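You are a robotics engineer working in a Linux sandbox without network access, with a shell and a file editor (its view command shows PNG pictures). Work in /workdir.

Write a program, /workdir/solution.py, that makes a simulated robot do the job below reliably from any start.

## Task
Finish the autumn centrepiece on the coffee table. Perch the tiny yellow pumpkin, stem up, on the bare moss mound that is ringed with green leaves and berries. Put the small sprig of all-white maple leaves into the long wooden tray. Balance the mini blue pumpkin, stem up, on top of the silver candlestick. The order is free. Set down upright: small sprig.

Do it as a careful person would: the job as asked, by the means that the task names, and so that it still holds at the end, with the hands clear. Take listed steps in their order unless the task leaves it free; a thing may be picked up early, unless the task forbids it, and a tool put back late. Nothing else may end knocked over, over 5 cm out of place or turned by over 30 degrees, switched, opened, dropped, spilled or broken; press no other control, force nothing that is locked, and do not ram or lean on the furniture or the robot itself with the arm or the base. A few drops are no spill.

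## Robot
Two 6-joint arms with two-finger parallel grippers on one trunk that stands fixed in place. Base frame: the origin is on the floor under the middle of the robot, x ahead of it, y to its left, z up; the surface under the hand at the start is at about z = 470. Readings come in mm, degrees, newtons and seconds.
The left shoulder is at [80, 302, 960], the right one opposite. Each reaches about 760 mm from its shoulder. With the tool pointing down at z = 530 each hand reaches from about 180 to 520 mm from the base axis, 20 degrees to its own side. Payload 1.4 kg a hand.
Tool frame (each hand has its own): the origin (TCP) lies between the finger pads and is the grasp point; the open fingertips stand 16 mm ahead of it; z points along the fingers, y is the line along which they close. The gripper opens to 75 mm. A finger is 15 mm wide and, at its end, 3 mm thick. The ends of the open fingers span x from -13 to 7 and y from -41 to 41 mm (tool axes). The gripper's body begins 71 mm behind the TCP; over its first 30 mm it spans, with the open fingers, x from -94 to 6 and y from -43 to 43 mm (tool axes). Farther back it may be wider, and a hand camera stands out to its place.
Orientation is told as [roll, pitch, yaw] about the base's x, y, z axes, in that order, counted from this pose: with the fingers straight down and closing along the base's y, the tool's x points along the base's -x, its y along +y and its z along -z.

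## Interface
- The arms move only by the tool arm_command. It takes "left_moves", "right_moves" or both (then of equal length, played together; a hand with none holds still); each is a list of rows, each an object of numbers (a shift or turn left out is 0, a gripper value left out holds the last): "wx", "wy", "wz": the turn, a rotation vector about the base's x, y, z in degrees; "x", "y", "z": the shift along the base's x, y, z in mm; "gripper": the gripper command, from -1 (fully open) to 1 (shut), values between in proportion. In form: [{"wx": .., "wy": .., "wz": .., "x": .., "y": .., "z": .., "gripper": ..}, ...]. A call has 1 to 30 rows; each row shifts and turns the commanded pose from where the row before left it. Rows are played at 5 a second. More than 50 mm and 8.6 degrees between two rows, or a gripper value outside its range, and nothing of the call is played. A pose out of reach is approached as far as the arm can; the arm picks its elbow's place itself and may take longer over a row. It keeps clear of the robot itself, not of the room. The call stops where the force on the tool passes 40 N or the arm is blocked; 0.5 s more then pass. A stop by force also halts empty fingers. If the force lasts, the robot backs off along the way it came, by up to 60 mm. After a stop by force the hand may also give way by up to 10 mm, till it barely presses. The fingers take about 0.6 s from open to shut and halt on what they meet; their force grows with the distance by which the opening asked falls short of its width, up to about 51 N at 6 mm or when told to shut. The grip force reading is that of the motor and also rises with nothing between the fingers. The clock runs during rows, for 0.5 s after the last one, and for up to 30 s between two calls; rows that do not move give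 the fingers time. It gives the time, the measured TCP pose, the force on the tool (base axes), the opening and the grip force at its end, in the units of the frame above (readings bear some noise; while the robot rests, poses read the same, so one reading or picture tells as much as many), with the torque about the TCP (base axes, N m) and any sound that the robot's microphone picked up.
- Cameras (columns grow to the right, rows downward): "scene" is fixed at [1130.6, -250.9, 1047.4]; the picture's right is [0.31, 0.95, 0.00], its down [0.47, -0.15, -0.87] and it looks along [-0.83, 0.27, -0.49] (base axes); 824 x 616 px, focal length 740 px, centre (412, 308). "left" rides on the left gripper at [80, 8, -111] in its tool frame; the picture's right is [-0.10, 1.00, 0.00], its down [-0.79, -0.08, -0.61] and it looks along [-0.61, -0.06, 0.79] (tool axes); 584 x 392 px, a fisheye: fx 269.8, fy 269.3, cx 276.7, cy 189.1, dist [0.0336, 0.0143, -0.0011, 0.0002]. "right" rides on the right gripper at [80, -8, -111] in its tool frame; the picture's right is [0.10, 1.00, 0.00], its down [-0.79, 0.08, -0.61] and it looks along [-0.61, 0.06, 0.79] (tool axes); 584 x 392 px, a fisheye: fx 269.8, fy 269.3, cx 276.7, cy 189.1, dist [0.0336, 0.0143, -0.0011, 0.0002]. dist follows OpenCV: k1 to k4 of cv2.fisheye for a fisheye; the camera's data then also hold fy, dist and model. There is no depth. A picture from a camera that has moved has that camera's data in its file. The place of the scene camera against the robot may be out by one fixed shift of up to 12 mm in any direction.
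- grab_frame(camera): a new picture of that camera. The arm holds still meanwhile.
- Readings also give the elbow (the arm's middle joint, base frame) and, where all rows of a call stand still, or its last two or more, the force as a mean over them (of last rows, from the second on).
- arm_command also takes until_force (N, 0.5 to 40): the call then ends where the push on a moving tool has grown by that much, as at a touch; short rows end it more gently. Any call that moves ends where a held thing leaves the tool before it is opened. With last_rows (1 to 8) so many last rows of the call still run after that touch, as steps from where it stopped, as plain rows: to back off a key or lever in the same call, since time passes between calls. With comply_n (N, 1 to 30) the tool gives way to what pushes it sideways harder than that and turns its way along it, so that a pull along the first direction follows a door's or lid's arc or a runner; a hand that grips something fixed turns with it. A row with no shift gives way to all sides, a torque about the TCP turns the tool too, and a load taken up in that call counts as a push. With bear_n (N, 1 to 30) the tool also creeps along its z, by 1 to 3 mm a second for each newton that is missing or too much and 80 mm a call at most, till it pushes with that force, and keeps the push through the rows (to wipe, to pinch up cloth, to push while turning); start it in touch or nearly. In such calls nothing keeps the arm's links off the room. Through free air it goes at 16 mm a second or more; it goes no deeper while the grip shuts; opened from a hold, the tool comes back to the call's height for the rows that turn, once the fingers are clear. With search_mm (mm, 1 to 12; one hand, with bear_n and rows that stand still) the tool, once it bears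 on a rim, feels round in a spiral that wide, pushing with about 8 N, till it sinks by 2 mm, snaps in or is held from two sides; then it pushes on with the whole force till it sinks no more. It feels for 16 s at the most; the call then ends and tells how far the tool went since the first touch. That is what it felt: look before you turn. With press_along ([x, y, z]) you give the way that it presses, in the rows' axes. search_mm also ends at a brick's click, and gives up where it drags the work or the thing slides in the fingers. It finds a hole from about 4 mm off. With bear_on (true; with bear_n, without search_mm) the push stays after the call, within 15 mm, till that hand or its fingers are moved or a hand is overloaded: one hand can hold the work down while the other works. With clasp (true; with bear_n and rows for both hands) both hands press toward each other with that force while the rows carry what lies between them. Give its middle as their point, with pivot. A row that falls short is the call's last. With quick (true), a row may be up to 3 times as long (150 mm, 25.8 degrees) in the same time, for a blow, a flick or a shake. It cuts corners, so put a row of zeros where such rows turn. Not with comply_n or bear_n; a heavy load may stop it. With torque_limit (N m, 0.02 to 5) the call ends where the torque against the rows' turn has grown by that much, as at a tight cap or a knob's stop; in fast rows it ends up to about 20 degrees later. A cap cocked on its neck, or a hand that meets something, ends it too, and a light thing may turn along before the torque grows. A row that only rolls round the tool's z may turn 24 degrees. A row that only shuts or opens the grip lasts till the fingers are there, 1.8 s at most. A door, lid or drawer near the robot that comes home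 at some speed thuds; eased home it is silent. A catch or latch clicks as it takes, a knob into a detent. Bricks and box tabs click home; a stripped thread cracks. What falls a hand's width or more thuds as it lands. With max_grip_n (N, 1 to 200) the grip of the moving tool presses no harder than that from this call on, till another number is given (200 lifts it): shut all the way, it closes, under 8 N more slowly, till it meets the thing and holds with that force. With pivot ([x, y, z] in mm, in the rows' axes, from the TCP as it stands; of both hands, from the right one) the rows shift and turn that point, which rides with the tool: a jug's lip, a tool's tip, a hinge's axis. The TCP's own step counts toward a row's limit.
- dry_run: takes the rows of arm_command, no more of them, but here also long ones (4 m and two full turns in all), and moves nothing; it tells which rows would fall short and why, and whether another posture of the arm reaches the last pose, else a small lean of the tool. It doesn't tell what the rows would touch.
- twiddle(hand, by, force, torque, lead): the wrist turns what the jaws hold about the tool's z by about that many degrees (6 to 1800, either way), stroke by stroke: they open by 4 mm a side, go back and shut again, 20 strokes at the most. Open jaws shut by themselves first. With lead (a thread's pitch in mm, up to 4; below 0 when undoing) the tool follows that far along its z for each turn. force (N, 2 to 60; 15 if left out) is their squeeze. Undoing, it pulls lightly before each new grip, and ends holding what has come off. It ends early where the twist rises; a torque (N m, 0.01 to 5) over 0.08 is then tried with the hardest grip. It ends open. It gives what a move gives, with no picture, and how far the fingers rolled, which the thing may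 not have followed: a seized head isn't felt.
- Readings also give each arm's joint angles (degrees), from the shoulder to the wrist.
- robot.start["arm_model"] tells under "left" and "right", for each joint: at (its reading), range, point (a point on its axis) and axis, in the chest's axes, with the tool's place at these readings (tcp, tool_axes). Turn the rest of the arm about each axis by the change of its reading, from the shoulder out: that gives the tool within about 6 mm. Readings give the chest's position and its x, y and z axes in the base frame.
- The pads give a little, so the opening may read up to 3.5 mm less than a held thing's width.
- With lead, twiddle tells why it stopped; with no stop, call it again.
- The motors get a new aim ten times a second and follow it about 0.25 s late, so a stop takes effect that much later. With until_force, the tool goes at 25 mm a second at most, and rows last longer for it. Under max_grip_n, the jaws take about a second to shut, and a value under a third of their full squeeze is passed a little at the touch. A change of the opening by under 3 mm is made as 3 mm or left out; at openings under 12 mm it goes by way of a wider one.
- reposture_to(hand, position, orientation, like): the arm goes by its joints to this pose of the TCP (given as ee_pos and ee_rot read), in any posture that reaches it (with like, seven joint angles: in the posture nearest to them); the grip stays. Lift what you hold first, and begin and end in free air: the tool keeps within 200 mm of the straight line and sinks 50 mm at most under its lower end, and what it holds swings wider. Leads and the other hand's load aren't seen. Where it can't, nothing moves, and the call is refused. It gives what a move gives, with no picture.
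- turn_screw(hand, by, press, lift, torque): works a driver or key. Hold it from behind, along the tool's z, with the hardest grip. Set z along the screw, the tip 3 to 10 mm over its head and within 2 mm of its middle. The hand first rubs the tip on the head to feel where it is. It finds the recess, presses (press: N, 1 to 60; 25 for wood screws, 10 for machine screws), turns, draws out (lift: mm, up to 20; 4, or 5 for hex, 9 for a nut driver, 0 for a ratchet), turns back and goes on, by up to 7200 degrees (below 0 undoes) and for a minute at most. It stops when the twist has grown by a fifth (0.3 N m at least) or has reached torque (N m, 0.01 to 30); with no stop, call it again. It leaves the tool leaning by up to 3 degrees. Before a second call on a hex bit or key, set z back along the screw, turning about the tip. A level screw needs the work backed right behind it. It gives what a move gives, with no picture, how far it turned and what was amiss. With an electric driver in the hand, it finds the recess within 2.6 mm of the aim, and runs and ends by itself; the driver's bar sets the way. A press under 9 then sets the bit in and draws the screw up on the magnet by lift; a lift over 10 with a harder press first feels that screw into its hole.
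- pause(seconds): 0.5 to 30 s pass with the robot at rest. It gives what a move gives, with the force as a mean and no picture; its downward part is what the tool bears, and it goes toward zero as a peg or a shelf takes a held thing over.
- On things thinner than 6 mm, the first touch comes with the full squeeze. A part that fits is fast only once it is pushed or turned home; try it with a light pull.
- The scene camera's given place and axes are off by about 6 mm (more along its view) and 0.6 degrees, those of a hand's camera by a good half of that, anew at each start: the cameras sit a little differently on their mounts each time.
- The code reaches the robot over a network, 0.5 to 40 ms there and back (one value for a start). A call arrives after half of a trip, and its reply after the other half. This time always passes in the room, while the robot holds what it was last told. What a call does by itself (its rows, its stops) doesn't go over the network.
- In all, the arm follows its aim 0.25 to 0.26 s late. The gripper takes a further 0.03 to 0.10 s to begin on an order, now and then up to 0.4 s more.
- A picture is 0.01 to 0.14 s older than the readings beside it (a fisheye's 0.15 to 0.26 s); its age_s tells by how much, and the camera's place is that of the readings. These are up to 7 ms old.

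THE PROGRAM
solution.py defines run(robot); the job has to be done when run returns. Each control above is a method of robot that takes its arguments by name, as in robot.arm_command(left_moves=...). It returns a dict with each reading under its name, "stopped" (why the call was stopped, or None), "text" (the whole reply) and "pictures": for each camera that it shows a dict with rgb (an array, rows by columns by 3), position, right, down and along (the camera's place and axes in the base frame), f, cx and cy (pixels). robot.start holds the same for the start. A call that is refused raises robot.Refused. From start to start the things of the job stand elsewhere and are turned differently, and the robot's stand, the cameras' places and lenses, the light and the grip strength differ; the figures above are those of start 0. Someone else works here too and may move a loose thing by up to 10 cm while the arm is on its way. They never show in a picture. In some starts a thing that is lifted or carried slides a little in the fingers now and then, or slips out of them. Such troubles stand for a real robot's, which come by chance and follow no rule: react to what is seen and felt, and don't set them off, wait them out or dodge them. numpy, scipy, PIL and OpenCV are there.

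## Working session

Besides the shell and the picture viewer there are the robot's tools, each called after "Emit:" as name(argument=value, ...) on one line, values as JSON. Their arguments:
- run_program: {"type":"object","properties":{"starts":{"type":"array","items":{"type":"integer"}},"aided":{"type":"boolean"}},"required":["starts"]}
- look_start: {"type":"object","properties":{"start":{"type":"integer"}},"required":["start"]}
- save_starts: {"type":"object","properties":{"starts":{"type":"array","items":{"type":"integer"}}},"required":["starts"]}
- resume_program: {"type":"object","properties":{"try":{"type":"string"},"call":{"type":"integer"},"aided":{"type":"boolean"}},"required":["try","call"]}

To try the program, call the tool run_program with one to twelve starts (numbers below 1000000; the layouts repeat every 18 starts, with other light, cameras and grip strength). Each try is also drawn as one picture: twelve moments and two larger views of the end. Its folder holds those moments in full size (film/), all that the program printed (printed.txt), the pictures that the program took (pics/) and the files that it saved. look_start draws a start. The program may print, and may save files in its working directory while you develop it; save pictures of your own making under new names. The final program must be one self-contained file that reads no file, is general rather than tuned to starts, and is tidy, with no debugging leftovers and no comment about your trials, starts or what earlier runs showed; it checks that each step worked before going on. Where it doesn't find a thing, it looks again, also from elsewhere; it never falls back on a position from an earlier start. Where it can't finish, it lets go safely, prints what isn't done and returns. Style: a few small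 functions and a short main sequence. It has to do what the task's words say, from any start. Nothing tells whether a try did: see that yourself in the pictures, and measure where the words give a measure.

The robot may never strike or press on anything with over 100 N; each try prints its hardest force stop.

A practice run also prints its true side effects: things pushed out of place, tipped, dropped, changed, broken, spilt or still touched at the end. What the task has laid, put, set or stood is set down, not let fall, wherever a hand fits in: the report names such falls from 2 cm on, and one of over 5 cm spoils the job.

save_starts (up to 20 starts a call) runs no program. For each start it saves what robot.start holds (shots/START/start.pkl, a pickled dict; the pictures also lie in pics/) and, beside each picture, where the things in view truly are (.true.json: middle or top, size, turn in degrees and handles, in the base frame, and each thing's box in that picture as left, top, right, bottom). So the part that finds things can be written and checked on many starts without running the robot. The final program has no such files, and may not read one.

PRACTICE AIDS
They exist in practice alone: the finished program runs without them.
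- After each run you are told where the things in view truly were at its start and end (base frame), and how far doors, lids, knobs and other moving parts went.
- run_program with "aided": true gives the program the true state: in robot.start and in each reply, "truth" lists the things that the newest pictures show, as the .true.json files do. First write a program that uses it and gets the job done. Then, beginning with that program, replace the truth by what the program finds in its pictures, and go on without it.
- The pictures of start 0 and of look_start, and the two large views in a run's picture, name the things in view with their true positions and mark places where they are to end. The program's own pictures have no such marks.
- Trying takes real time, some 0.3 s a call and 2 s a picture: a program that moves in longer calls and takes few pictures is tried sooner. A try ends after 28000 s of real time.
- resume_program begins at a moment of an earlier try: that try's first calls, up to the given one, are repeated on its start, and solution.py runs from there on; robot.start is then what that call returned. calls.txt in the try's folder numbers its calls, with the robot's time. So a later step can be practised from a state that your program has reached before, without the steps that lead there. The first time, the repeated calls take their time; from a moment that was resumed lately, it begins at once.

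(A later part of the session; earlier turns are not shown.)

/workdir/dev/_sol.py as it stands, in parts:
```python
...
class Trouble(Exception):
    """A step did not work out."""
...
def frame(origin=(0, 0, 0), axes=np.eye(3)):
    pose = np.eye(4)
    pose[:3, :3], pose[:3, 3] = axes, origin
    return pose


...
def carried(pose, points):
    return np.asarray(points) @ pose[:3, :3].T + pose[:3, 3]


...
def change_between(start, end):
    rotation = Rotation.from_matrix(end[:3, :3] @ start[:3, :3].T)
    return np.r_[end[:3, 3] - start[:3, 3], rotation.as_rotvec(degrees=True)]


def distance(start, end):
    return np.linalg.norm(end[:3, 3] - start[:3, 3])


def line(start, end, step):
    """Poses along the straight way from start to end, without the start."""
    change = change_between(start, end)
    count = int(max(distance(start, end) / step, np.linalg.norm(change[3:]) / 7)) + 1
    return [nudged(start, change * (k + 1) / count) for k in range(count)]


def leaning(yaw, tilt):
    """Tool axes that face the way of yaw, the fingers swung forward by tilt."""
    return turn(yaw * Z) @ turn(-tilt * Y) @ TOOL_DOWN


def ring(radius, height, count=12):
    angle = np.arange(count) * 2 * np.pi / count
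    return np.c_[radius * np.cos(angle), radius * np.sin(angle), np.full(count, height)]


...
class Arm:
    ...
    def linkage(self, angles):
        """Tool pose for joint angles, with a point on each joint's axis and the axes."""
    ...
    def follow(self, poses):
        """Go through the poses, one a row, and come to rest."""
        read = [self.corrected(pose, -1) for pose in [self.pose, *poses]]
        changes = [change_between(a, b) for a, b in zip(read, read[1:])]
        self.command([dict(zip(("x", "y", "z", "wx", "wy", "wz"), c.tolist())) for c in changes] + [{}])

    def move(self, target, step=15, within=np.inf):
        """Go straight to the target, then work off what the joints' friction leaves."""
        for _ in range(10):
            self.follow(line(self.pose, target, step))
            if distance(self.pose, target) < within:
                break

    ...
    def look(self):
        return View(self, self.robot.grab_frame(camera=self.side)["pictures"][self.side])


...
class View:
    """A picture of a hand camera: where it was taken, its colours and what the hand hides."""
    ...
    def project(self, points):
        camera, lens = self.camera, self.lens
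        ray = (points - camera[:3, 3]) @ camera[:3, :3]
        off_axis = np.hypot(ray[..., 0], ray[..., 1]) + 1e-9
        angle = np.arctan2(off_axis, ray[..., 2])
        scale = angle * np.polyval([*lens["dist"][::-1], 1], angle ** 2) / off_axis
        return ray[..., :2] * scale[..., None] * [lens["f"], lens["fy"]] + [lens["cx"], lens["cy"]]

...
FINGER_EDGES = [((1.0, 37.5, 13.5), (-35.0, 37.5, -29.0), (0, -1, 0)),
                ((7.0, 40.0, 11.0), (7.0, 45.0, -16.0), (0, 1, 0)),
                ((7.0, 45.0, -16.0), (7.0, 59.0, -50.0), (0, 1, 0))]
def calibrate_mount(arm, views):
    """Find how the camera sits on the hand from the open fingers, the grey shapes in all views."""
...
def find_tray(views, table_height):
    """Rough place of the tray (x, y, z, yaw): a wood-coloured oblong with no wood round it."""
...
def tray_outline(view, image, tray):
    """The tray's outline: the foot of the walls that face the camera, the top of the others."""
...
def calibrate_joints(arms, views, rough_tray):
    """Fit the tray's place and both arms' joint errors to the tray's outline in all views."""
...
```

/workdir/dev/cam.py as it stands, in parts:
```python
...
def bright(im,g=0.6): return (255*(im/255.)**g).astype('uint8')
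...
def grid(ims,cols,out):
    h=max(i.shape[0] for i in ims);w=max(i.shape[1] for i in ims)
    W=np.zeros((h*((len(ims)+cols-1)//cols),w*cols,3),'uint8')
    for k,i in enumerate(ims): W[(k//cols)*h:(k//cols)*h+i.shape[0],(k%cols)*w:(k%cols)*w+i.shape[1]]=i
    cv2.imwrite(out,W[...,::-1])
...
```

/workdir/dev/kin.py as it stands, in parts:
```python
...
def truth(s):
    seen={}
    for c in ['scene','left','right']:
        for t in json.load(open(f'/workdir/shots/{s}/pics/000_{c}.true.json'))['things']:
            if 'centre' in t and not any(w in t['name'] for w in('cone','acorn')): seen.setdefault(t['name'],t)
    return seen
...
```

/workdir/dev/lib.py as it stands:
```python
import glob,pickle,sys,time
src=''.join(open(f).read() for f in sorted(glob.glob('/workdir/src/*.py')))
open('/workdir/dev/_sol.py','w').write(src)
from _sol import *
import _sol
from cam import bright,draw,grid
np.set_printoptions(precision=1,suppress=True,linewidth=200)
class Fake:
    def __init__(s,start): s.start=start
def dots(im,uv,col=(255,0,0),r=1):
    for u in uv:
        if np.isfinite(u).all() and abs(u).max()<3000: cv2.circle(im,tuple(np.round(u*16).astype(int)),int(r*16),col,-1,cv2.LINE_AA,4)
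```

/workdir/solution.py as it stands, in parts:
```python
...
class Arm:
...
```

View /workdir/pics/m.png

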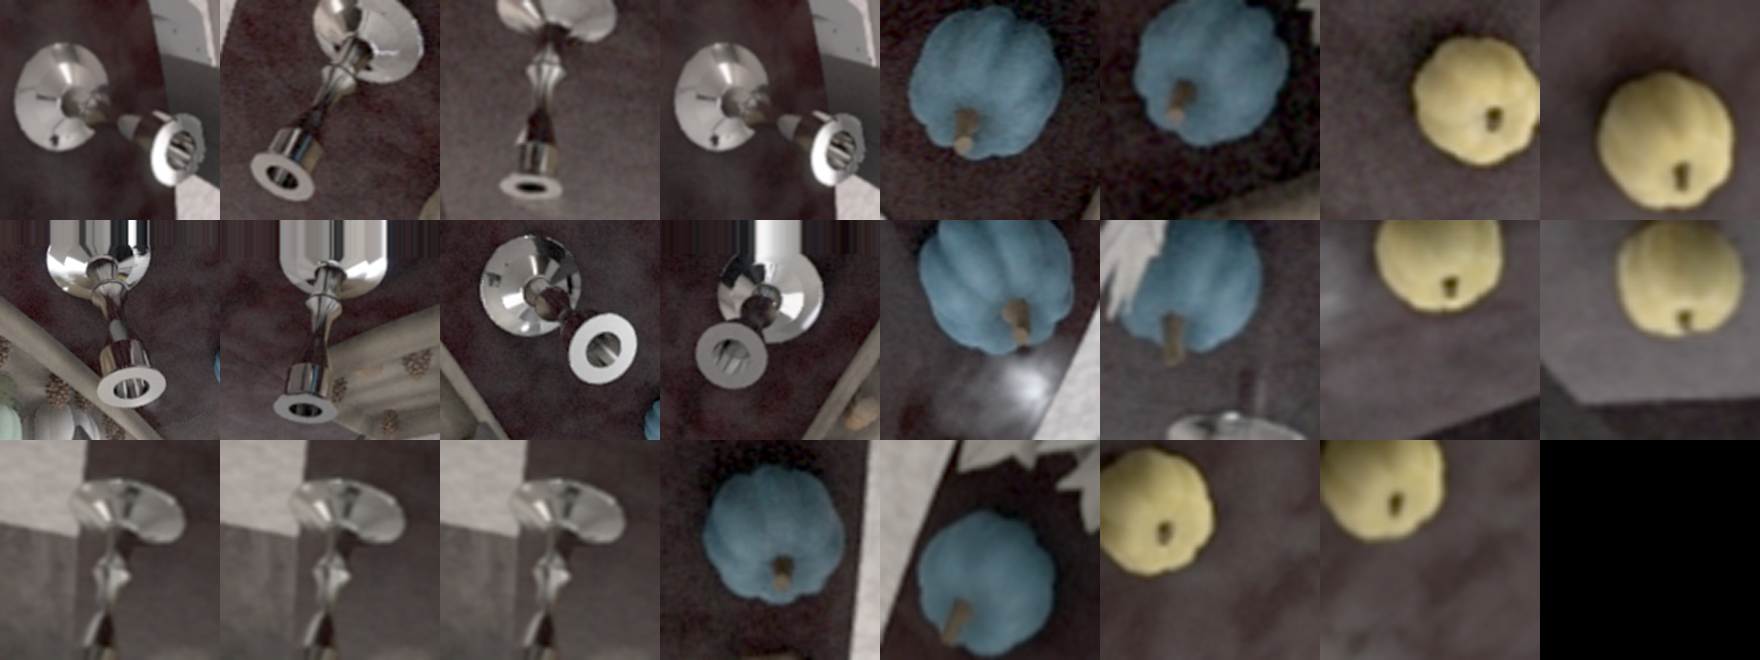

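```bash
cd /workdir; cat > src/f_routes.py <<'E'
# ---------------------------------------------------------------- routes

JOINT_RANGES = np.array([[-140, 140], [-80, 114], [20, 155], [-84, 84], [-84, 84], [-114, 114]])
CROSSBAR_MIDDLE, CROSSBAR_HALF, COLUMN_RADIUS = np.array([20, 0, 826]), np.array([140, 420, 31]), 85

# balls (x, y, z, radius) that fill a finger, from its pad on, and the rest of the hand
FINGER_BALLS = np.array([[x, radius, z, radius] for z, back, radius in [(13, -10, 3), (0, -16, 4), (-16, -26, 6),
                                                                        (-34, -38, 9), (-54, -48, 13)]
                         for x in np.linspace(7 - radius, back, 3)])
BODY_BALLS = np.array([[x, y, -90, 21] for x in (-12, -44, -76) for y in (-50, -17, 17, 50)]
                      + [[80, 0, -111, 22], [45, 0, -125, 22], [-44, 0, -130, 48], [-44, 0, -170, 50]])


def backed(pose, way):
    return pose @ frame(-way * Z)


def raised(pose, way):
    return frame(way * Z) @ pose


def ease(arm, pose):
    """The arm's least margin to its joint limits (degrees) and to the robot's trunk (mm)."""
    angles = arm.angles(pose)
    margin = min((angles - JOINT_RANGES[:, 0]).min(), (JOINT_RANGES[:, 1] - angles).min())
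    if margin < 0:
        return margin
    _, joints, _ = arm.linkage(angles)
    parts = np.vstack([joints[2:4].mean(0), joints[3:5], carried(pose, [[80, 0, -111], [-44, 0, -90], [0, 0, 0]])])
    to_crossbar = np.linalg.norm(np.maximum(abs(parts - CROSSBAR_MIDDLE) - CROSSBAR_HALF, 0), axis=1)
    to_column = np.hypot(parts[:, 0], parts[:, 1]) - COLUMN_RADIUS
    return min(margin, (np.minimum(to_crossbar, to_column) - [50, 70, 65, 40, 80, 50]).min())


class Obstacles:
    """Points on everything that must not be touched, and the table under them."""

    def __init__(self, points, table_height):
        self.tree, self.table_height = cKDTree(points), table_height

    def distances(self, points):
        return self.tree.query(points, distance_upper_bound=120)[0].clip(0, 120)

    def clearance(self, pose, opening, load=np.empty((0, 3))):
        """Room round the hand and its load (points in the tool frame)."""
        finger = FINGER_BALLS + [0, opening / 2, 0, 0]
        balls = np.vstack([finger, finger * [1, -1, 1, 1], BODY_BALLS, np.c_[load, np.zeros(len(load))]])
        centres = carried(pose, balls[:, :3])
        above_table = centres[:, 2] - self.table_height + 8
        return (np.minimum(self.distances(centres), above_table) - balls[:, 3]).min()


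def swing(arm, start, end):
    """Poses on the way from start to end if the joints turn evenly."""
    first, last = arm.angles(start), arm.angles(end)
    count = int(np.max(abs(last - first) / [3, 3, 4, 6, 6, 6])) + 2
    corners = [arm.linkage(angles)[0] for angles in np.linspace(first, last, count)]
    return [pose for a, b in zip(corners, corners[1:]) for pose in line(a, b, 35)]


def travel(arm, goal, obstacles):
    """Go up, across and down to the goal, at the lowest height that leaves enough room."""
    load = arm.load.points_in_hand() if arm.load else np.empty((0, 3))
    start, routes = arm.pose, []
    ends = [obstacles.clearance(pose, arm.opening, load) for pose in (start, goal)]
    for height in np.arange(0, 330, 25) + obstacles.table_height:
        up, over = (raised(pose, max(height - pose[2, 3], 0)) for pose in (start, goal))
        across = swing(arm, up, over)
        if min(ease(arm, pose) for pose in across) > min(ease(arm, start), 0) - 5:
            needed = [min(30, *(room - 3 + 0.3 * distance(end, pose) for room, end in zip(ends, (start, goal))))
                      for pose in across]
            lack = max(need - obstacles.clearance(pose, arm.opening, load) for need, pose in zip(needed, across))
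            routes.append((max(lack, 0), height, up, across))
            if lack <= 0:
                break
    if not routes or min(routes)[0] > 20:
        raise Trouble(f"no free way for the {arm.side} arm")
    _, _, up, across = min(routes)
    if distance(start, up) > 1:
        arm.move(up, step=25)
    arm.follow(across)
    arm.move(goal, step=25, within=6)


E
cat > dev/tap.py <<'E'


import pickle as _pickle, time as _time
np.set_printoptions(precision=1, suppress=True, linewidth=200)
LOG = []
def note(*a):
    print(*a, file=open('notes.txt', 'a'))
class Tap:
    def __init__(s, robot):
        s.robot, s.start, s.Refused = robot, robot.start, robot.Refused
        LOG.append(('start', {}, robot.start))
    def __getattr__(s, name):
        def call(**kw):
            r = getattr(s.robot, name)(**kw)
            LOG.append((name, kw, r))
            return r
        return call
_run = run
def run(robot):
    try:
        _run(Tap(robot))
    finally:
        _pickle.dump(LOG, open('log.pkl', 'wb'))
E
cat > dev/p_survey.py <<'E'
LOOKOUTS = [(320, 430, 740, 25, -12), (320, 220, 720, -10, -12), (350, 0, 730, -35, 0),
            (480, 130, 700, -40, 30), (470, 350, 690, -50, 10), (440, 200, 690, 30, 20)]
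def lookout(arm,x,y,z,yaw,tilt): return frame([x,y*arm.sign,z])@leaning(yaw*arm.sign,tilt)
def run(robot):
    arms=[Arm(robot,s) for s in('left','right')]
    ob=Obstacles([[0,0,0]],470)
    park=lambda a: travel(a,lookout(a,290,480,800,20,0),ob)
    park(arms[1])
    for a in arms:
        for l in LOOKOUTS:
            g=lookout(a,*l);travel(a,g,ob);a.look();note(a.side,l,round(ease(a,g)),change_between(g,a.pose),a.reading['time'])
        park(a)
E
cat > dev/mk.sh <<'E'
#!/bin/bash
cd /workdir; cat src/*.py "$@" > solution.py; python -c "import ast;ast.parse(open('solution.py').read())"
E
chmod +x dev/mk.sh; dev/mk.sh dev/p_survey.py dev/tap.py; cat > dev/t.py <<'E'
from lib import *
exec(open('dev/p_survey.py').read())
st=pickle.load(open('shots/0/start.pkl','rb'));a=Arm(Fake(st),'left')
for l in LOOKOUTS+[(290,480,800,20,0)]: print(l,a.angles(lookout(a,*l)),ease(a,lookout(a,*l)))
E
python dev/t.py
```

```text
(320, 430, 740, 25, -12) [26.2 45.2 90.4 42.6  0.3  1.2] 41.37107437042792
(320, 220, 720, -10, -12) [-15.5  45.7  96.2  36.3  -1.1  -5.4] 47.724622428827765
(350, 0, 730, -35, 0) [-44.9  58.1  62.8  45.4   0.   -9.9] 38.62013423309243
(480, 130, 700, -40, 30) [-20.1  49.7  92.7  -4.6  -9.8  17.4] 62.28430960520271
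(470, 350, 690, -50, 10) [ 5.3 54.6 80.3 25.6 -8.2 54.9] 58.398539141962246
(440, 200, 690, 30, 20) [-16.4  47.9  96.1   8.2  14.3 -44.6] 58.873413378155846
(290, 480, 800, 20, 0) [ 35.7  26.2 102.2  37.9   0.   15.7] 43.588277358291606
```

Emit:
run_program(starts=[0,2,3,5,8,9,11,14,15,16], aided=true)

```text
start 0: the program ran to its end; ended at 65 s after 42 calls; force stops 0; side effects: none; picture: runs/008_start0/film.png
truly, at the start (base frame, mm): tiny yellow pumpkin middle [322.0, 397.0, 494.0], turned 176.0 degrees; moss mound with leaves and berries middle [463.0, 269.0, 538.0], turned -90.0 degrees; white leaf pick middle [293.0, 188.0, 530.0], turned 100.0 degrees; mini pumpkin middle [299.0, 9.0, 500.0], turned -13.0 degrees; candlestick middle [291.0, -251.0, 540.0], turned -171.0 degrees; pearl pumpkin middle [453.0, -25.0, 548.0], turned -90.0 degrees; small mint pumpkin middle [463.0, -148.0, 567.0], turned -90.0 degrees; pine cone middle [395.0, 298.0, 502.0], turned 160.0 degrees; pine cone middle [386.0, 14.0, 499.0], turned -90.0 degrees; pine cone middle [385.0, -59.0, 497.0], turned -40.0 degrees; pine cone middle [396.0, -100.0, 502.0], turned 10.0 degrees; pine cone middle [399.0, 55.0, 502.0], turned -40.0 degrees; large acorn middle [384.0, 239.0, 491.0], turned 53.0 degrees; pine cone middle [540.0, 302.0, 502.0], turned 50.0 degrees; pine cone middle [396.0, 185.0, 502.0], turned -90.0 degrees; centrepiece tray middle [465.0, -15.0, 492.0], turned -90.0 degrees
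truly, at the end (base frame, mm): tiny yellow pumpkin middle [322.0, 397.0, 494.0], turned 176.0 degrees; moss mound with leaves and berries middle [463.0, 269.0, 538.0], turned -90.0 degrees; white leaf pick middle [293.0, 188.0, 530.0], turned 100.0 degrees; mini pumpkin middle [299.0, 9.0, 500.0], turned -13.0 degrees; candlestick middle [291.0, -251.0, 540.0], turned -171.0 degrees; pine cone middle [404.0, -320.0, 502.0], turned 110.0 degrees; pine cone middle [395.0, 298.0, 502.0], turned 160.0 degrees; large acorn middle [388.0, -262.0, 491.0], turned 127.0 degrees; large acorn middle [384.0, 239.0, 491.0], turned 53.0 degrees; pine cone middle [532.0, -324.0, 502.0], turned -50.0 degrees; pine cone middle [399.0, -200.0, 502.0], turned 60.0 degrees; pine cone middle [540.0, 302.0, 502.0], turned 50.0 degrees; pine cone middle [396.0, 185.0, 502.0], turned -90.0 degrees; small mint pumpkin middle [463.0, -148.0, 567.0], turned -90.0 degrees

start 2: the program ran to its end; ended at 65 s after 42 calls; force stops 0; side effects: none; picture: runs/008_start2/film.png
truly, at the start (base frame, mm): tiny yellow pumpkin middle [456.0, 236.0, 494.0], turned -114.0 degrees; moss mound with leaves and berries middle [579.0, 108.0, 538.0], turned -90.0 degrees; white leaf pick middle [358.0, -64.0, 530.0], turned -35.0 degrees; centre tray top [581.0, -176.0, 478.0], turned -90.0 degrees; mini pumpkin middle [422.0, -177.0, 500.0], turned -101.0 degrees; candlestick middle [332.0, -339.0, 540.0], turned 20.0 degrees; small mint pumpkin middle [579.0, -309.0, 567.0], turned -90.0 degrees; pine cone middle [512.0, -262.0, 502.0], turned 10.0 degrees; pine cone middle [515.0, -361.0, 502.0], turned 60.0 degrees; pearl pumpkin middle [569.0, -187.0, 548.0],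 turned -90.0 degrees; pine cone middle [501.0, -220.0, 497.0], turned -40.0 degrees; low moss mound with white leaves middle [589.0, -307.0, 541.0], turned -90.0 degrees; large acorn middle [504.0, -423.0, 491.0], turned 127.0 degrees; large acorn middle [500.0, 78.0, 491.0], turned 53.0 degrees; pine cone middle [502.0, -147.0, 499.0], turned -90.0 degrees; pine cone middle [512.0, 24.0, 502.0], turned -90.0 degrees
truly, at the end (base frame, mm): tiny yellow pumpkin middle [456.0, 236.0, 494.0], turned -114.0 degrees; moss mound with leaves and berries middle [579.0, 108.0, 538.0], turned -90.0 degrees; white leaf pick middle [358.0, -64.0, 530.0], turned -35.0 degrees; centre tray top [581.0, -176.0, 478.0], turned -90.0 degrees; mini pumpkin middle [422.0, -177.0, 500.0], turned -101.0 degrees; candlestick middle [332.0, -339.0, 540.0], turned 20.0 degrees; large acorn middle [504.0, -423.0, 491.0], turned 127.0 degrees; pine cone middle [520.0, -481.0, 502.0], turned 110.0 degrees; pine cone middle [515.0, -361.0, 502.0], turned 60.0 degrees; small mint pumpkin middle [579.0, -309.0, 567.0], turned -90.0 degrees; pine cone middle [512.0, -262.0, 502.0], turned 10.0 degrees; low moss mound with white leaves middle [589.0, -307.0, 541.0], turned -90.0 degrees

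start 3: the program ran to its end; ended at 68 s after 42 calls; force stops 0; side effects: none; picture: runs/008_start3/film.png
truly, at the start (base frame, mm): tiny yellow pumpkin middle [429.0, 395.0, 494.0], turned -115.0 degrees; moss mound with leaves and berries middle [579.0, 401.0, 538.0], turned -90.0 degrees; white leaf pick middle [341.0, 257.0, 530.0], turned 8.0 degrees; mini pumpkin middle [285.0, 33.0, 500.0], turned -50.0 degrees; candlestick middle [399.0, 51.0, 540.0], turned -74.0 degrees; small mint pumpkin middle [579.0, -16.0, 567.0], turned -90.0 degrees; pine cone middle [512.0, 31.0, 502.0], turned 10.0 degrees; pine cone middle [501.0, 73.0, 497.0], turned -40.0 degrees; pine cone middle [515.0, -68.0, 502.0], turned 60.0 degrees; large acorn middle [504.0, -130.0, 491.0], turned 127.0 degrees; pine cone middle [502.0, 146.0, 499.0], turned -90.0 degrees; pearl pumpkin middle [569.0, 106.0, 548.0], turned -90.0 degrees
truly, at the end (base frame, mm): tiny yellow pumpkin middle [429.0, 395.0, 494.0], turned -115.0 degrees; moss mound with leaves and berries middle [579.0, 401.0, 538.0], turned -90.0 degrees; white leaf pick middle [341.0, 257.0, 530.0], turned 8.0 degrees; centre tray top [581.0, 117.0, 478.0], turned -90.0 degrees; mini pumpkin middle [285.0, 33.0, 500.0], turned -50.0 degrees; candlestick middle [399.0, 51.0, 540.0], turned -74.0 degrees; pine cone middle [511.0, 430.0, 502.0], turned 160.0 degrees; large acorn middle [500.0, 371.0, 491.0], turned 53.0 degrees; pine cone middle [512.0, 317.0, 502.0], turned -90.0 degrees

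start 5: the program ran to its end; ended at 65 s after 42 calls; force stops 0; side effects: none; picture: runs/008_start5/film.png
truly, at the start (base frame, mm): tiny yellow pumpkin middle [356.0, -103.0, 494.0], turned 88.0 degrees; moss mound with leaves and berries middle [529.0, 32.0, 538.0], turned -90.0 degrees; white leaf pick middle [252.0, -124.0, 530.0], turned 0.0 degrees; mini pumpkin middle [294.0, -264.0, 500.0], turned -86.0 degrees; candlestick middle [302.0, -459.0, 540.0], turned -40.0 degrees; large acorn middle [450.0, 2.0, 491.0], turned 53.0 degrees; pine cone middle [462.0, -52.0, 502.0], turned -90.0 degrees; pine cone middle [461.0, 61.0, 502.0], turned 160.0 degrees; small mint pumpkin middle [529.0, -385.0, 567.0], turned -90.0 degrees; pine cone middle [451.0, -296.0, 497.0], turned -40.0 degrees; pine cone middle [462.0, -337.0, 502.0], turned 10.0 degrees; pine cone middle [452.0, -223.0, 499.0], turned -90.0 degrees; pearl pumpkin middle [519.0, -262.0, 548.0], turned -90.0 degrees; pine cone middle [465.0, -437.0, 502.0], turned 60.0 degrees; pine cone middle [465.0, -182.0, 502.0], turned -40.0 degrees; large acorn middle [454.0, -499.0, 491.0], turned 127.0 degrees
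truly, at the end (base frame, mm): tiny yellow pumpkin middle [356.0, -103.0, 494.0], turned 88.0 degrees; moss mound with leaves and berries middle [529.0, 32.0, 538.0], turned -90.0 degrees; white leaf pick middle [252.0, -124.0, 530.0], turned 0.0 degrees; mini pumpkin middle [294.0, -264.0, 500.0], turned -86.0 degrees; candlestick middle [302.0, -459.0, 540.0], turned -40.0 degrees; large acorn middle [454.0, -499.0, 491.0], turned 127.0 degrees; pine cone middle [465.0, -437.0, 502.0], turned 60.0 degrees; small mint pumpkin middle [529.0, -385.0, 567.0], turned -90.0 degrees; pine cone middle [470.0, -557.0, 502.0], turned 110.0 degrees; pine cone middle [462.0, -337.0, 502.0], turned 10.0 degrees; pine cone middle [451.0, -296.0, 497.0], turned -40.0 degrees; low moss mound with white leaves middle [539.0, -383.0, 541.0], turned -90.0 degrees; pearl pumpkin middle [519.0, -262.0, 548.0], turned -90.0 degrees; pine cone middle [452.0, -223.0, 499.0], turned -90.0 degrees; pine cone middle [605.0, -442.0, 502.0], turned -100.0 degrees; pine cone middle [598.0, -561.0, 502.0], turned -50.0 degrees

start 8: the program ran to its end; ended at 65 s after 42 calls; force stops 0; side effects: none; picture: runs/008_start8/film.png
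truly, at the start (base frame, mm): tiny yellow pumpkin middle [365.0, 165.0, 494.0], turned -44.0 degrees; moss mound with leaves and berries middle [529.0, 29.0, 538.0], turned -90.0 degrees; white leaf pick middle [346.0, -132.0, 530.0], turned -106.0 degrees; centre tray top [531.0, -255.0, 478.0], turned -90.0 degrees; mini pumpkin middle [369.0, -263.0, 500.0], turned 58.0 degrees; candlestick middle [247.0, -286.0, 540.0], turned -164.0 degrees; small mint pumpkin middle [529.0, -388.0, 567.0], turned -90.0 degrees; pine cone middle [461.0, 58.0, 502.0], turned 160.0 degrees; pine cone middle [462.0, -341.0, 502.0], turned 10.0 degrees; pearl pumpkin middle [519.0, -266.0, 548.0], turned -90.0 degrees; large acorn middle [450.0, -1.0, 491.0], turned 53.0 degrees; pine cone middle [465.0, -440.0, 502.0], turned 60.0 degrees; pine cone middle [451.0, -299.0, 497.0], turned -40.0 degrees; low moss mound with white leaves middle [539.0, -386.0, 541.0], turned -90.0 degrees; pine cone middle [462.0, -55.0, 502.0], turned -90.0 degrees; large acorn middle [454.0, -502.0, 491.0], turned 127.0 degrees
truly, at the end (base frame, mm): tiny yellow pumpkin middle [365.0, 165.0, 494.0], turned -44.0 degrees; moss mound with leaves and berries middle [529.0, 29.0, 538.0], turned -90.0 degrees; white leaf pick middle [346.0, -132.0, 530.0], turned -106.0 degrees; centre tray top [531.0, -255.0, 478.0], turned -90.0 degrees; mini pumpkin middle [369.0, -263.0, 500.0], turned 58.0 degrees; candlestick middle [247.0, -286.0, 540.0], turned -164.0 degrees; large acorn middle [454.0, -502.0, 491.0], turned 127.0 degrees; pine cone middle [465.0, -440.0, 502.0], turned 60.0 degrees; small mint pumpkin middle [529.0, -388.0, 567.0], turned -90.0 degrees; pine cone middle [470.0,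 -560.0, 502.0], turned 110.0 degrees; pine cone middle [462.0, -341.0, 502.0], turned 10.0 degrees; pine cone middle [451.0, -299.0, 497.0], turned -40.0 degrees; low moss mound with white leaves middle [539.0, -386.0, 541.0], turned -90.0 degrees; pearl pumpkin middle [519.0, -266.0, 548.0], turned -90.0 degrees; pine cone middle [452.0, -226.0, 499.0], turned -90.0 degrees; pine cone middle [605.0, -445.0, 502.0], turned -100.0 degrees

start 9: the program ran to its end; ended at 66 s after 42 calls; force stops 0; side effects: none; picture: runs/008_start9/film.png
truly, at the start (base frame, mm): tiny yellow pumpkin middle [383.0, 289.0, 494.0], turned 144.0 degrees; moss mound with leaves and berries middle [679.0, 218.0, 538.0], turned -90.0 degrees; white leaf pick middle [416.0, 172.0, 530.0], turned 92.0 degrees; mini pumpkin middle [408.0, 32.0, 500.0], turned 140.0 degrees; candlestick middle [388.0, -247.0, 540.0], turned -126.0 degrees; pine cone middle [611.0, 247.0, 502.0], turned 160.0 degrees; large acorn middle [600.0, 188.0, 491.0], turned 53.0 degrees; pine cone middle [601.0, -110.0, 497.0], turned -40.0 degrees
truly, at the end (base frame, mm): tiny yellow pumpkin middle [383.0, 289.0, 494.0], turned 144.0 degrees; moss mound with leaves and berries middle [679.0, 218.0, 538.0], turned -90.0 degrees; white leaf pick middle [416.0, 172.0, 530.0], turned 92.0 degrees; mini pumpkin middle [408.0, 32.0, 500.0], turned 140.0 degrees; candlestick middle [388.0, -247.0, 540.0], turned -126.0 degrees

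start 11: the program ran to its end; ended at 69 s after 43 calls; force stops 0; side effects: none; picture: runs/008_start11/film.png
truly, at the start (base frame, mm): tiny yellow pumpkin middle [256.0, 435.0, 494.0], turned -25.0 degrees; moss mound with leaves and berries middle [529.0, 433.0, 538.0], turned -90.0 degrees; white leaf pick middle [296.0, 324.0, 530.0], turned -16.0 degrees; mini pumpkin middle [301.0, 167.0, 500.0], turned 175.0 degrees; candlestick middle [298.0, -43.0, 540.0], turned 127.0 degrees; small mint pumpkin middle [529.0, 16.0, 567.0], turned -90.0 degrees; pine cone middle [462.0, 64.0, 502.0], turned 10.0 degrees; pine cone middle [451.0, 105.0, 497.0], turned -40.0 degrees; pine cone middle [465.0, -36.0, 502.0], turned 60.0 degrees; large acorn middle [454.0, -98.0, 491.0], turned 127.0 degrees; pearl pumpkin middle [519.0, 139.0, 548.0], turned -90.0 degrees; pine cone middle [462.0, 349.0, 502.0], turned -90.0 degrees; pine cone middle [452.0, 178.0, 499.0], turned -90.0 degrees; large acorn middle [450.0, 403.0, 491.0], turned 53.0 degrees; low moss mound with white leaves middle [539.0, 18.0, 541.0], turned -90.0 degrees; pine cone middle [461.0, 462.0, 502.0], turned 160.0 degrees
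truly, at the end (base frame, mm): tiny yellow pumpkin middle [256.0, 435.0, 494.0], turned -25.0 degrees; moss mound with leaves and berries middle [529.0, 433.0, 538.0], turned -90.0 degrees; white leaf pick middle [296.0, 324.0, 530.0], turned -16.0 degrees; centre tray top [531.0, 149.0, 478.0], turned -90.0 degrees; mini pumpkin middle [301.0, 167.0, 500.0], turned 175.0 degrees; candlestick middle [298.0, -43.0, 540.0], turned 127.0 degrees; pine cone middle [461.0, 462.0, 502.0], turned 160.0 degrees; large acorn middle [450.0, 403.0, 491.0], turned 53.0 degrees; pine cone middle [462.0, 349.0, 502.0], turned -90.0 degrees; pine cone middle [465.0, 219.0, 502.0], turned -40.0 degrees; pine cone middle [606.0, 466.0, 502.0], turned 50.0 degrees

start 14: the program ran to its end; ended at 66 s after 42 calls; force stops 0; side effects: none; picture: runs/008_start14/film.png
truly, at the start (base frame, mm): tiny yellow pumpkin middle [268.0, 26.0, 494.0], turned -43.0 degrees; moss mound with leaves and berries middle [579.0, 20.0, 538.0], turned -90.0 degrees; white leaf pick middle [326.0, -161.0, 530.0], turned 42.0 degrees; mini pumpkin middle [299.0, -287.0, 500.0], turned -119.0 degrees; candlestick middle [345.0, -427.0, 540.0], turned -38.0 degrees; small mint pumpkin middle [579.0, -397.0, 567.0], turned -90.0 degrees; pine cone middle [512.0, -350.0, 502.0], turned 10.0 degrees; pearl pumpkin middle [569.0, -275.0, 548.0], turned -90.0 degrees; pine cone middle [501.0, -308.0, 497.0], turned -40.0 degrees; pine cone middle [515.0, -449.0, 502.0], turned 60.0 degrees; pine cone middle [502.0, -235.0, 499.0], turned -90.0 degrees; large acorn middle [500.0, -10.0, 491.0], turned 53.0 degrees; pine cone middle [512.0, -64.0, 502.0], turned -90.0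 degrees; low moss mound with white leaves middle [589.0, -395.0, 541.0], turned -90.0 degrees; pine cone middle [511.0, 49.0, 502.0], turned 160.0 degrees; large acorn middle [504.0, -511.0, 491.0], turned 127.0 degrees
truly, at the end (base frame, mm): tiny yellow pumpkin middle [268.0, 26.0, 494.0], turned -43.0 degrees; moss mound with leaves and berries middle [579.0, 20.0, 538.0], turned -90.0 degrees; white leaf pick middle [326.0, -161.0, 530.0], turned 42.0 degrees; mini pumpkin middle [299.0, -287.0, 500.0], turned -119.0 degrees; candlestick middle [345.0, -427.0, 540.0], turned -38.0 degrees; large acorn middle [504.0, -511.0, 491.0], turned 127.0 degrees; pine cone middle [515.0, -449.0, 502.0], turned 60.0 degrees; small mint pumpkin middle [579.0, -397.0, 567.0], turned -90.0 degrees; pine cone middle [520.0, -569.0, 502.0], turned 110.0 degrees; pine cone middle [512.0, -350.0, 502.0], turned 10.0 degrees; pine cone middle [501.0, -308.0, 497.0], turned -40.0 degrees; low moss mound with white leaves middle [589.0, -395.0, 541.0], turned -90.0 degrees; pearl pumpkin middle [569.0, -275.0, 548.0], turned -90.0 degrees; pine cone middle [502.0, -235.0, 499.0], turned -90.0 degrees

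start 15: the program ran to its end; ended at 66 s after 42 calls; force stops 0; side effects: none; picture: runs/008_start15/film.png
truly, at the start (base frame, mm): tiny yellow pumpkin middle [333.0, 208.0, 494.0], turned -160.0 degrees; moss mound with leaves and berries middle [629.0, 295.0, 538.0], turned -90.0 degrees; white leaf pick middle [438.0, 255.0, 530.0], turned -80.0 degrees; mini pumpkin middle [453.0, -110.0, 500.0], turned -169.0 degrees; candlestick middle [412.0, -214.0, 540.0], turned 94.0 degrees; small mint pumpkin middle [629.0, -122.0, 567.0], turned -90.0 degrees; pine cone middle [562.0, -74.0, 502.0], turned 10.0 degrees; pine cone middle [551.0, -33.0, 497.0], turned -40.0 degrees; large acorn middle [550.0, 265.0, 491.0], turned 53.0 degrees; pine cone middle [561.0, 324.0, 502.0], turned 160.0 degrees; pine cone middle [565.0, -174.0, 502.0], turned 60.0 degrees; pine cone middle [562.0, 211.0, 502.0], turned -90.0 degrees; pearl pumpkin middle [619.0, 1.0, 548.0], turned -90.0 degrees; large acorn middle [554.0, -236.0, 491.0], turned 127.0 degrees; pine cone middle [552.0, 40.0, 499.0], turned -90.0 degrees; low moss mound with white leaves middle [639.0, -120.0, 541.0], turned -90.0 degrees
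truly, at the end (base frame, mm): tiny yellow pumpkin middle [333.0, 208.0, 494.0], turned -160.0 degrees; moss mound with leaves and berries middle [629.0, 295.0, 538.0], turned -90.0 degrees; white leaf pick middle [438.0, 255.0, 530.0], turned -80.0 degrees; mini pumpkin middle [453.0, -110.0, 500.0], turned -169.0 degrees; candlestick middle [412.0, -214.0, 540.0], turned 94.0 degrees; pine cone middle [561.0, 324.0, 502.0], turned 160.0 degrees; pine cone middle [570.0, -294.0, 502.0], turned 110.0 degrees

start 16: the program ran to its end; ended at 69 s after 43 calls; force stops 0; side effects: none; picture: runs/008_start16/film.png
truly, at the start (base frame, mm): tiny yellow pumpkin middle [245.0, 372.0, 494.0], turned 65.0 degrees; moss mound with leaves and berries middle [529.0, 414.0, 538.0], turned -90.0 degrees; white leaf pick middle [344.0, 351.0, 530.0], turned 78.0 degrees; centre tray top [531.0, 130.0, 478.0], turned -90.0 degrees; mini pumpkin middle [353.0, 173.0, 500.0], turned 36.0 degrees; candlestick middle [237.0, 25.0, 540.0], turned -50.0 degrees; large acorn middle [450.0, 384.0, 491.0], turned 53.0 degrees; pine cone middle [462.0, 330.0, 502.0], turned -90.0 degrees; pine cone middle [461.0, 443.0, 502.0], turned 160.0 degrees; small mint pumpkin middle [529.0, -3.0, 567.0], turned -90.0 degrees; pine cone middle [462.0, 45.0, 502.0], turned 10.0 degrees; pine cone middle [451.0, 86.0, 497.0], turned -40.0 degrees; pine cone middle [465.0, 200.0, 502.0], turned -40.0 degrees; pearl pumpkin middle [519.0, 120.0, 548.0], turned -90.0 degrees; pine cone middle [465.0, -55.0, 502.0], turned 60.0 degrees; pine cone middle [452.0, 159.0, 499.0], turned -90.0 degrees
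truly, at the end (base frame, mm): tiny yellow pumpkin middle [245.0, 372.0, 494.0], turned 65.0 degrees; moss mound with leaves and berries middle [529.0, 414.0, 538.0], turned -90.0 degrees; white leaf pick middle [344.0, 351.0, 530.0], turned 78.0 degrees; centre tray top [531.0, 130.0, 478.0], turned -90.0 degrees; mini pumpkin middle [353.0, 173.0, 500.0], turned 36.0 degrees; candlestick middle [237.0, 25.0, 540.0], turned -50.0 degrees; pine cone middle [461.0, 443.0, 502.0], turned 160.0 degrees; large acorn middle [450.0, 384.0, 491.0], turned 53.0 degrees; pine cone middle [462.0, 330.0, 502.0], turned -90.0 degrees; pine cone middle [606.0, 447.0, 502.0], turned 50.0 degrees; pine cone middle [465.0, 200.0, 502.0], turned -40.0 degrees
```

```bash
cd /workdir; cat runs/008_start0/notes.txt; cat >> dev/lib.py <<'E'
from kin import truth
def load(run):
    L=pickle.load(open(f'/workdir/runs/{run}/log.pkl','rb'));st=L[0][2];rb=Fake(st)
    arms={h:Arm(rb,h) for h in('left','right')};V=[];tr=[]
    for h in arms: V.append(View(arms[h],st['pictures'][h]))
    for n,kw,r in L[1:]:
        if n=='arm_command':
            for h in arms:
                if h+'_moves' in kw: arms[h].reading=r
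        if n=='grab_frame' and kw['camera'] in arms:
            v=View(arms[kw['camera']],r['pictures'][kw['camera']]);v.truth={t['name']:t for t in r.get('truth',[])};v.width=v.arm.opening;V.append(v)
    return list(arms.values()),V,L
E
cat > dev/t_cal.py <<'E'
from lib import *
for s in (0,2,3,5,8,9,11,14,15,16):
    arms,V,L=load(f'008_start{s}');T=truth(s);o=''
    for a in arms:
        m=calibrate_mount(a,[v for v in V if v.arm is a]);o+=f'{a.mount_error}{m:.2f} '
    t=time.time();rough=find_tray(V,470)
    tray,m=calibrate_joints(arms,V,rough)
    tc=np.array(T['moss mound with leaves and berries']['centre'][:2])+[2,-284]
    print(s,o,rough[:2]-tc,tray[:3,3]-[*tc,470],round(m,2),arms[0].joint_errors,arms[1].joint_errors,round(time.time()-t,1))
    if s==9:
      ims=[]
      for v in V[2:]:
        im=bright(v.lens['rgb']);im[v.free==0]//=2
        for p in tray_outline(v,None,tray): dots(im,p[2])
        for n,z in(('mini pumpkin',494),('tiny yellow pumpkin',490),('candlestick',610)): dots(im,v.project(ring(25,z)+[*T[n]['centre'][:2],0]))
        ims.append(im)
      grid(ims,3,'pics/m.png')
E
python dev/t_cal.py
```

```text
left (320, 430, 740, 25, -12) 41 [-0.4 -0.2 -0.2 -0.   0.1  0. ] 10.2
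left (320, 220, 720, -10, -12) 48 [ 0.2 -0.1 -0.6 -0.1  0.2  0.2] 14.8
left (350, 0, 730, -35, 0) 39 [-0.9  0.4 -0.2  0.2 -0.1 -0. ] 18.5
left (480, 130, 700, -40, 30) 62 [ 0.9 -0.8  0.7 -0.1  0.2 -0.1] 22.1
left (470, 350, 690, -50, 10) 58 [ 0.9  1.   0.1  0.   0.1 -0.2] 25.7
left (440, 200, 690, 30, 20) 59 [-0.5  0.4 -0.8 -0.4 -0.   0.1] 30.8
right (320, 430, 740, 25, -12) 41 [-0.6 -0.3  0.6  0.   0.1  0.2] 39.3
right (320, 220, 720, -10, -12) 48 [-2.   0.  -1.5 -0.3  0.6 -0.1] 43.9
right (350, 0, 730, -35, 0) 39 [ 0.6  0.8  1.4  0.2 -0.1 -0.1] 47.7
right (480, 130, 700, -40, 30) 62 [-0.5 -0.4 -0.8  0.2 -0.2  0. ] 51.3
right (470, 350, 690, -50, 10) 58 [ 1.4  0.8  1.9 -0.1 -0.3  0. ] 54.9
right (440, 200, 690, 30, 20) 59 [-2.1 -0.2 -2.  -0.  -0.  -0. ] 60.0
0 [ 4.7  0.7 -6.7]0.88 [ 1.8  2.8 -5.2]0.94  [ 41. -13.] [-25.5   3.1  -3.7] 0.82 [ 0.4  0.6  1.1  3.8 -0.3  2.6] [-0.1 -0.1  1.3  2.   4.5  2.8] 3.4
2 [ 3.1  1.5 -8.4]0.99 [-1.5  1.7 -4.1]1.00  [-3. 28.] [-6.4 -8.5 -1.4] 0.83 [-0.1  0.7 -0.3 -1.  -1.9 -1. ] [-0.6  0.1 -0.3  1.4  0.8 -0.2] 3.0
3 [ 0.6 -2.7 -7.5]1.00 [ 2.8 -2.5 -1.8]1.00  [ -3. -13.] [-4.5 -7.2 -1.9] 0.75 [-1.   0.3 -0.  -0.8  0.2 -1.2] [-0.5  0.4 -0.2  2.3 -0.2  1.5] 3.4
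5 [ 3.3  0.6 -6.3]0.99 [-4.  -0.5 -2.7]1.00  [-13.  -4.] [-6.8  6.1 -2. ] 0.8 [ 1.3  0.6 -0.7  3.8 -0.2 -2.2] [ 0.8 -0.  -0.1  0.  -0.3 -0.5] 3.8
8 [-0.8  0.3 -6.9]0.99 [-2.4 -2.5 -9.1]0.99  [-13.  11.] [ 0.9  0.2 -2.8] 0.82 [ 1.1  0.6 -0.2  0.2 -2.1  0.6] [ 0.  -0.1  0.1 -2.1  1.   2. ] 3.8
9 [ 1.5 -1.6 -6.8]0.96 [ 1.5 -2.6 -7.1]0.99  [-19.   2.] [ 1.6 -7.4 -3.5] 0.76 [-0.2  0.1  0.4 -3.  -1.   1.1] [-0.5  0.1 -0.2  0.3  0.7 -2.4] 3.7
11 [ 3.5  0.6 -7.2]0.94 [ 1.9 -0.6 -9.6]0.88  [-13.   3.] [-3.7 -4.3 -2.7] 0.79 [ 0.5  0.7 -0.3 -0.3 -2.4 -1.7] [-0.1 -0.3  0.4  0.4 -0.7 -2.4] 3.7
14 [  5.2  -1.7 -10.9]0.89 [-1.8  2.7 -0.7]0.99  [-15.   8.] [-5.6 -5.   0. ] 0.85 [ 0.  -0.1  0.4 -0.8 -1.   0.7] [-0.7  0.1  0.4 -0.3  1.  -0.8] 3.6
15 [-1.4  1.5 -4. ]0.94 [-0.7  1.5 -6.6]1.00  [-5.  9.] [ -7.9 -12.7  -2.1] 0.78 [-1.  -0.2  1.3 -2.1 -0.7  0.8] [-1.2  0.6  0.   3.2  0.4  1.2] 4.3
16 [ 2.8 -1.2 -9.8]1.00 [ 1.4  3.1 -7.6]0.89  [11. -2.] [-9.7  5.8 -1.9] 0.8 [ 0.8  0.7  0.   0.9  0.2 -0.3] [ 0.2 -0.2  0.7  0.2  1.3 -1.4] 3.8
```

View /workdir/pics/m.png

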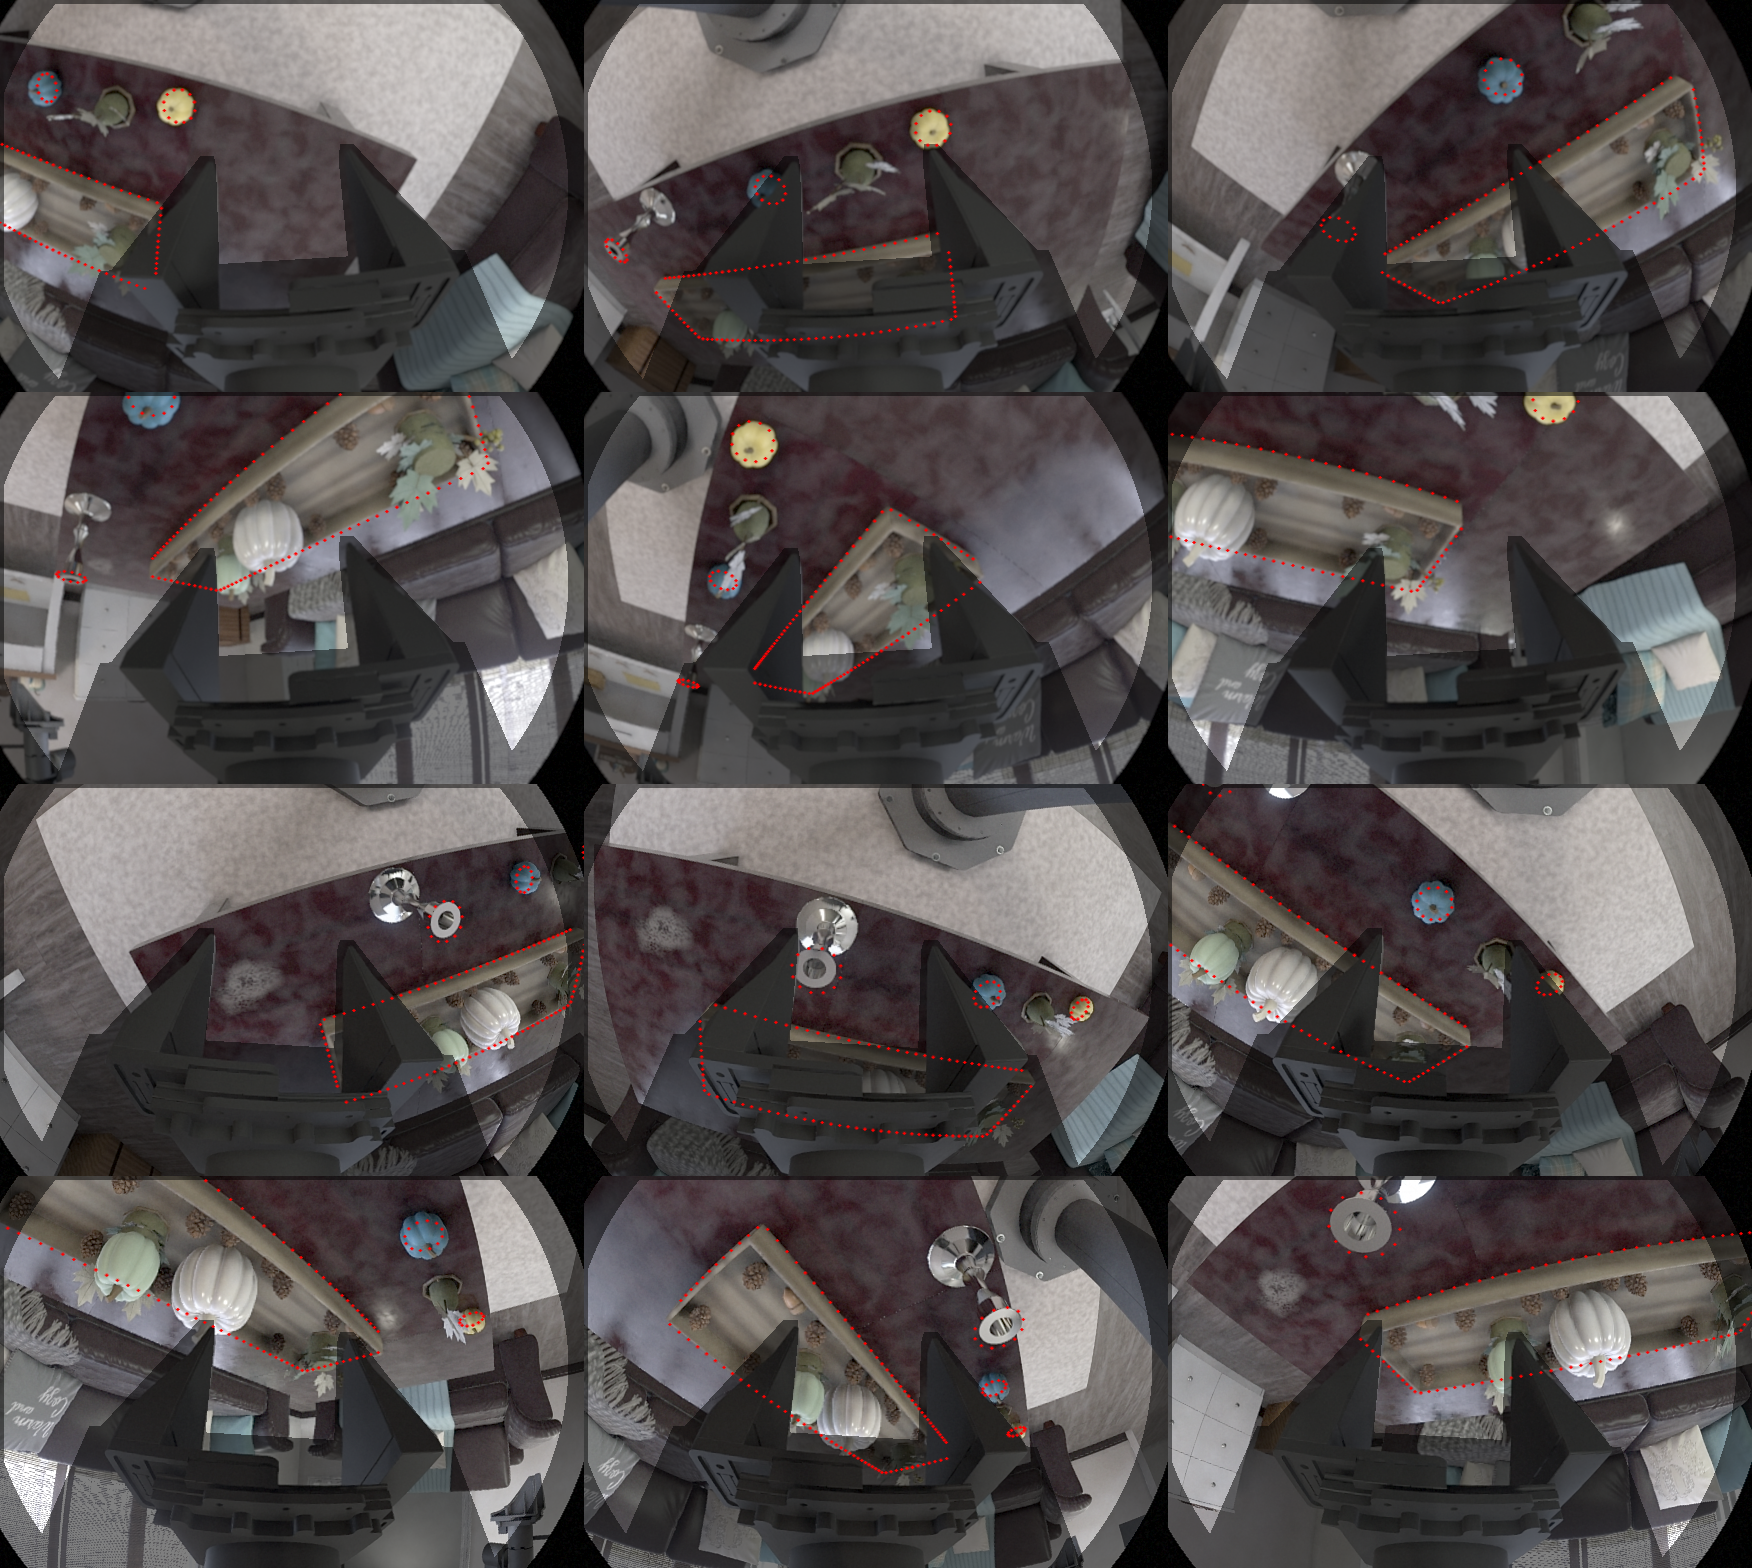

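```bash
cd /workdir; cat > dev/t.py <<'E'
from lib import *
ims=[]
for s in (0,14):
    arms,V,L=load(f'008_start{s}')
    a=arms[s//14];W=[v for v in V if v.arm is a];calibrate_mount(a,W)
    stack=np.array([v.rgb for v in W]);v=W[0]
    f=-(abs(np.diff(stack, axis=3)).sum(3).mean(0) + 0.5 * stack[..., 1].std(0))
    for im in (np.clip(stack.mean(0)*70,0,255).astype('uint8'),np.dstack([np.clip(-f*200,0,255)]*3).astype('uint8')):
        im=cv2.resize(im[120:290,120:440],None,fx=2.8,fy=2.8,interpolation=cv2.INTER_CUBIC)
        for p,q,o in FINGER_EDGES:
            for m in(1,-1): dots(im,(v.project(carried(v.hand,np.linspace(p,q,7)*[1,m,1]))-[120,120]+.5)*2.8-.5,(0,255,255),1.3)
        dots(im,(v.project(carried(v.hand,[[7,37.5,16],[7,-37.5,16],[0,37.5,0],[0,-37.5,0],[-7,37.5,16],[-7,-37.5,16]]))-[120,120]+.5)*2.8-.5,(255,0,0),1.5)
        ims.append(im)
grid(ims,2,'pics/m.png')
E
python dev/t.py
```

```text
(no output)
```

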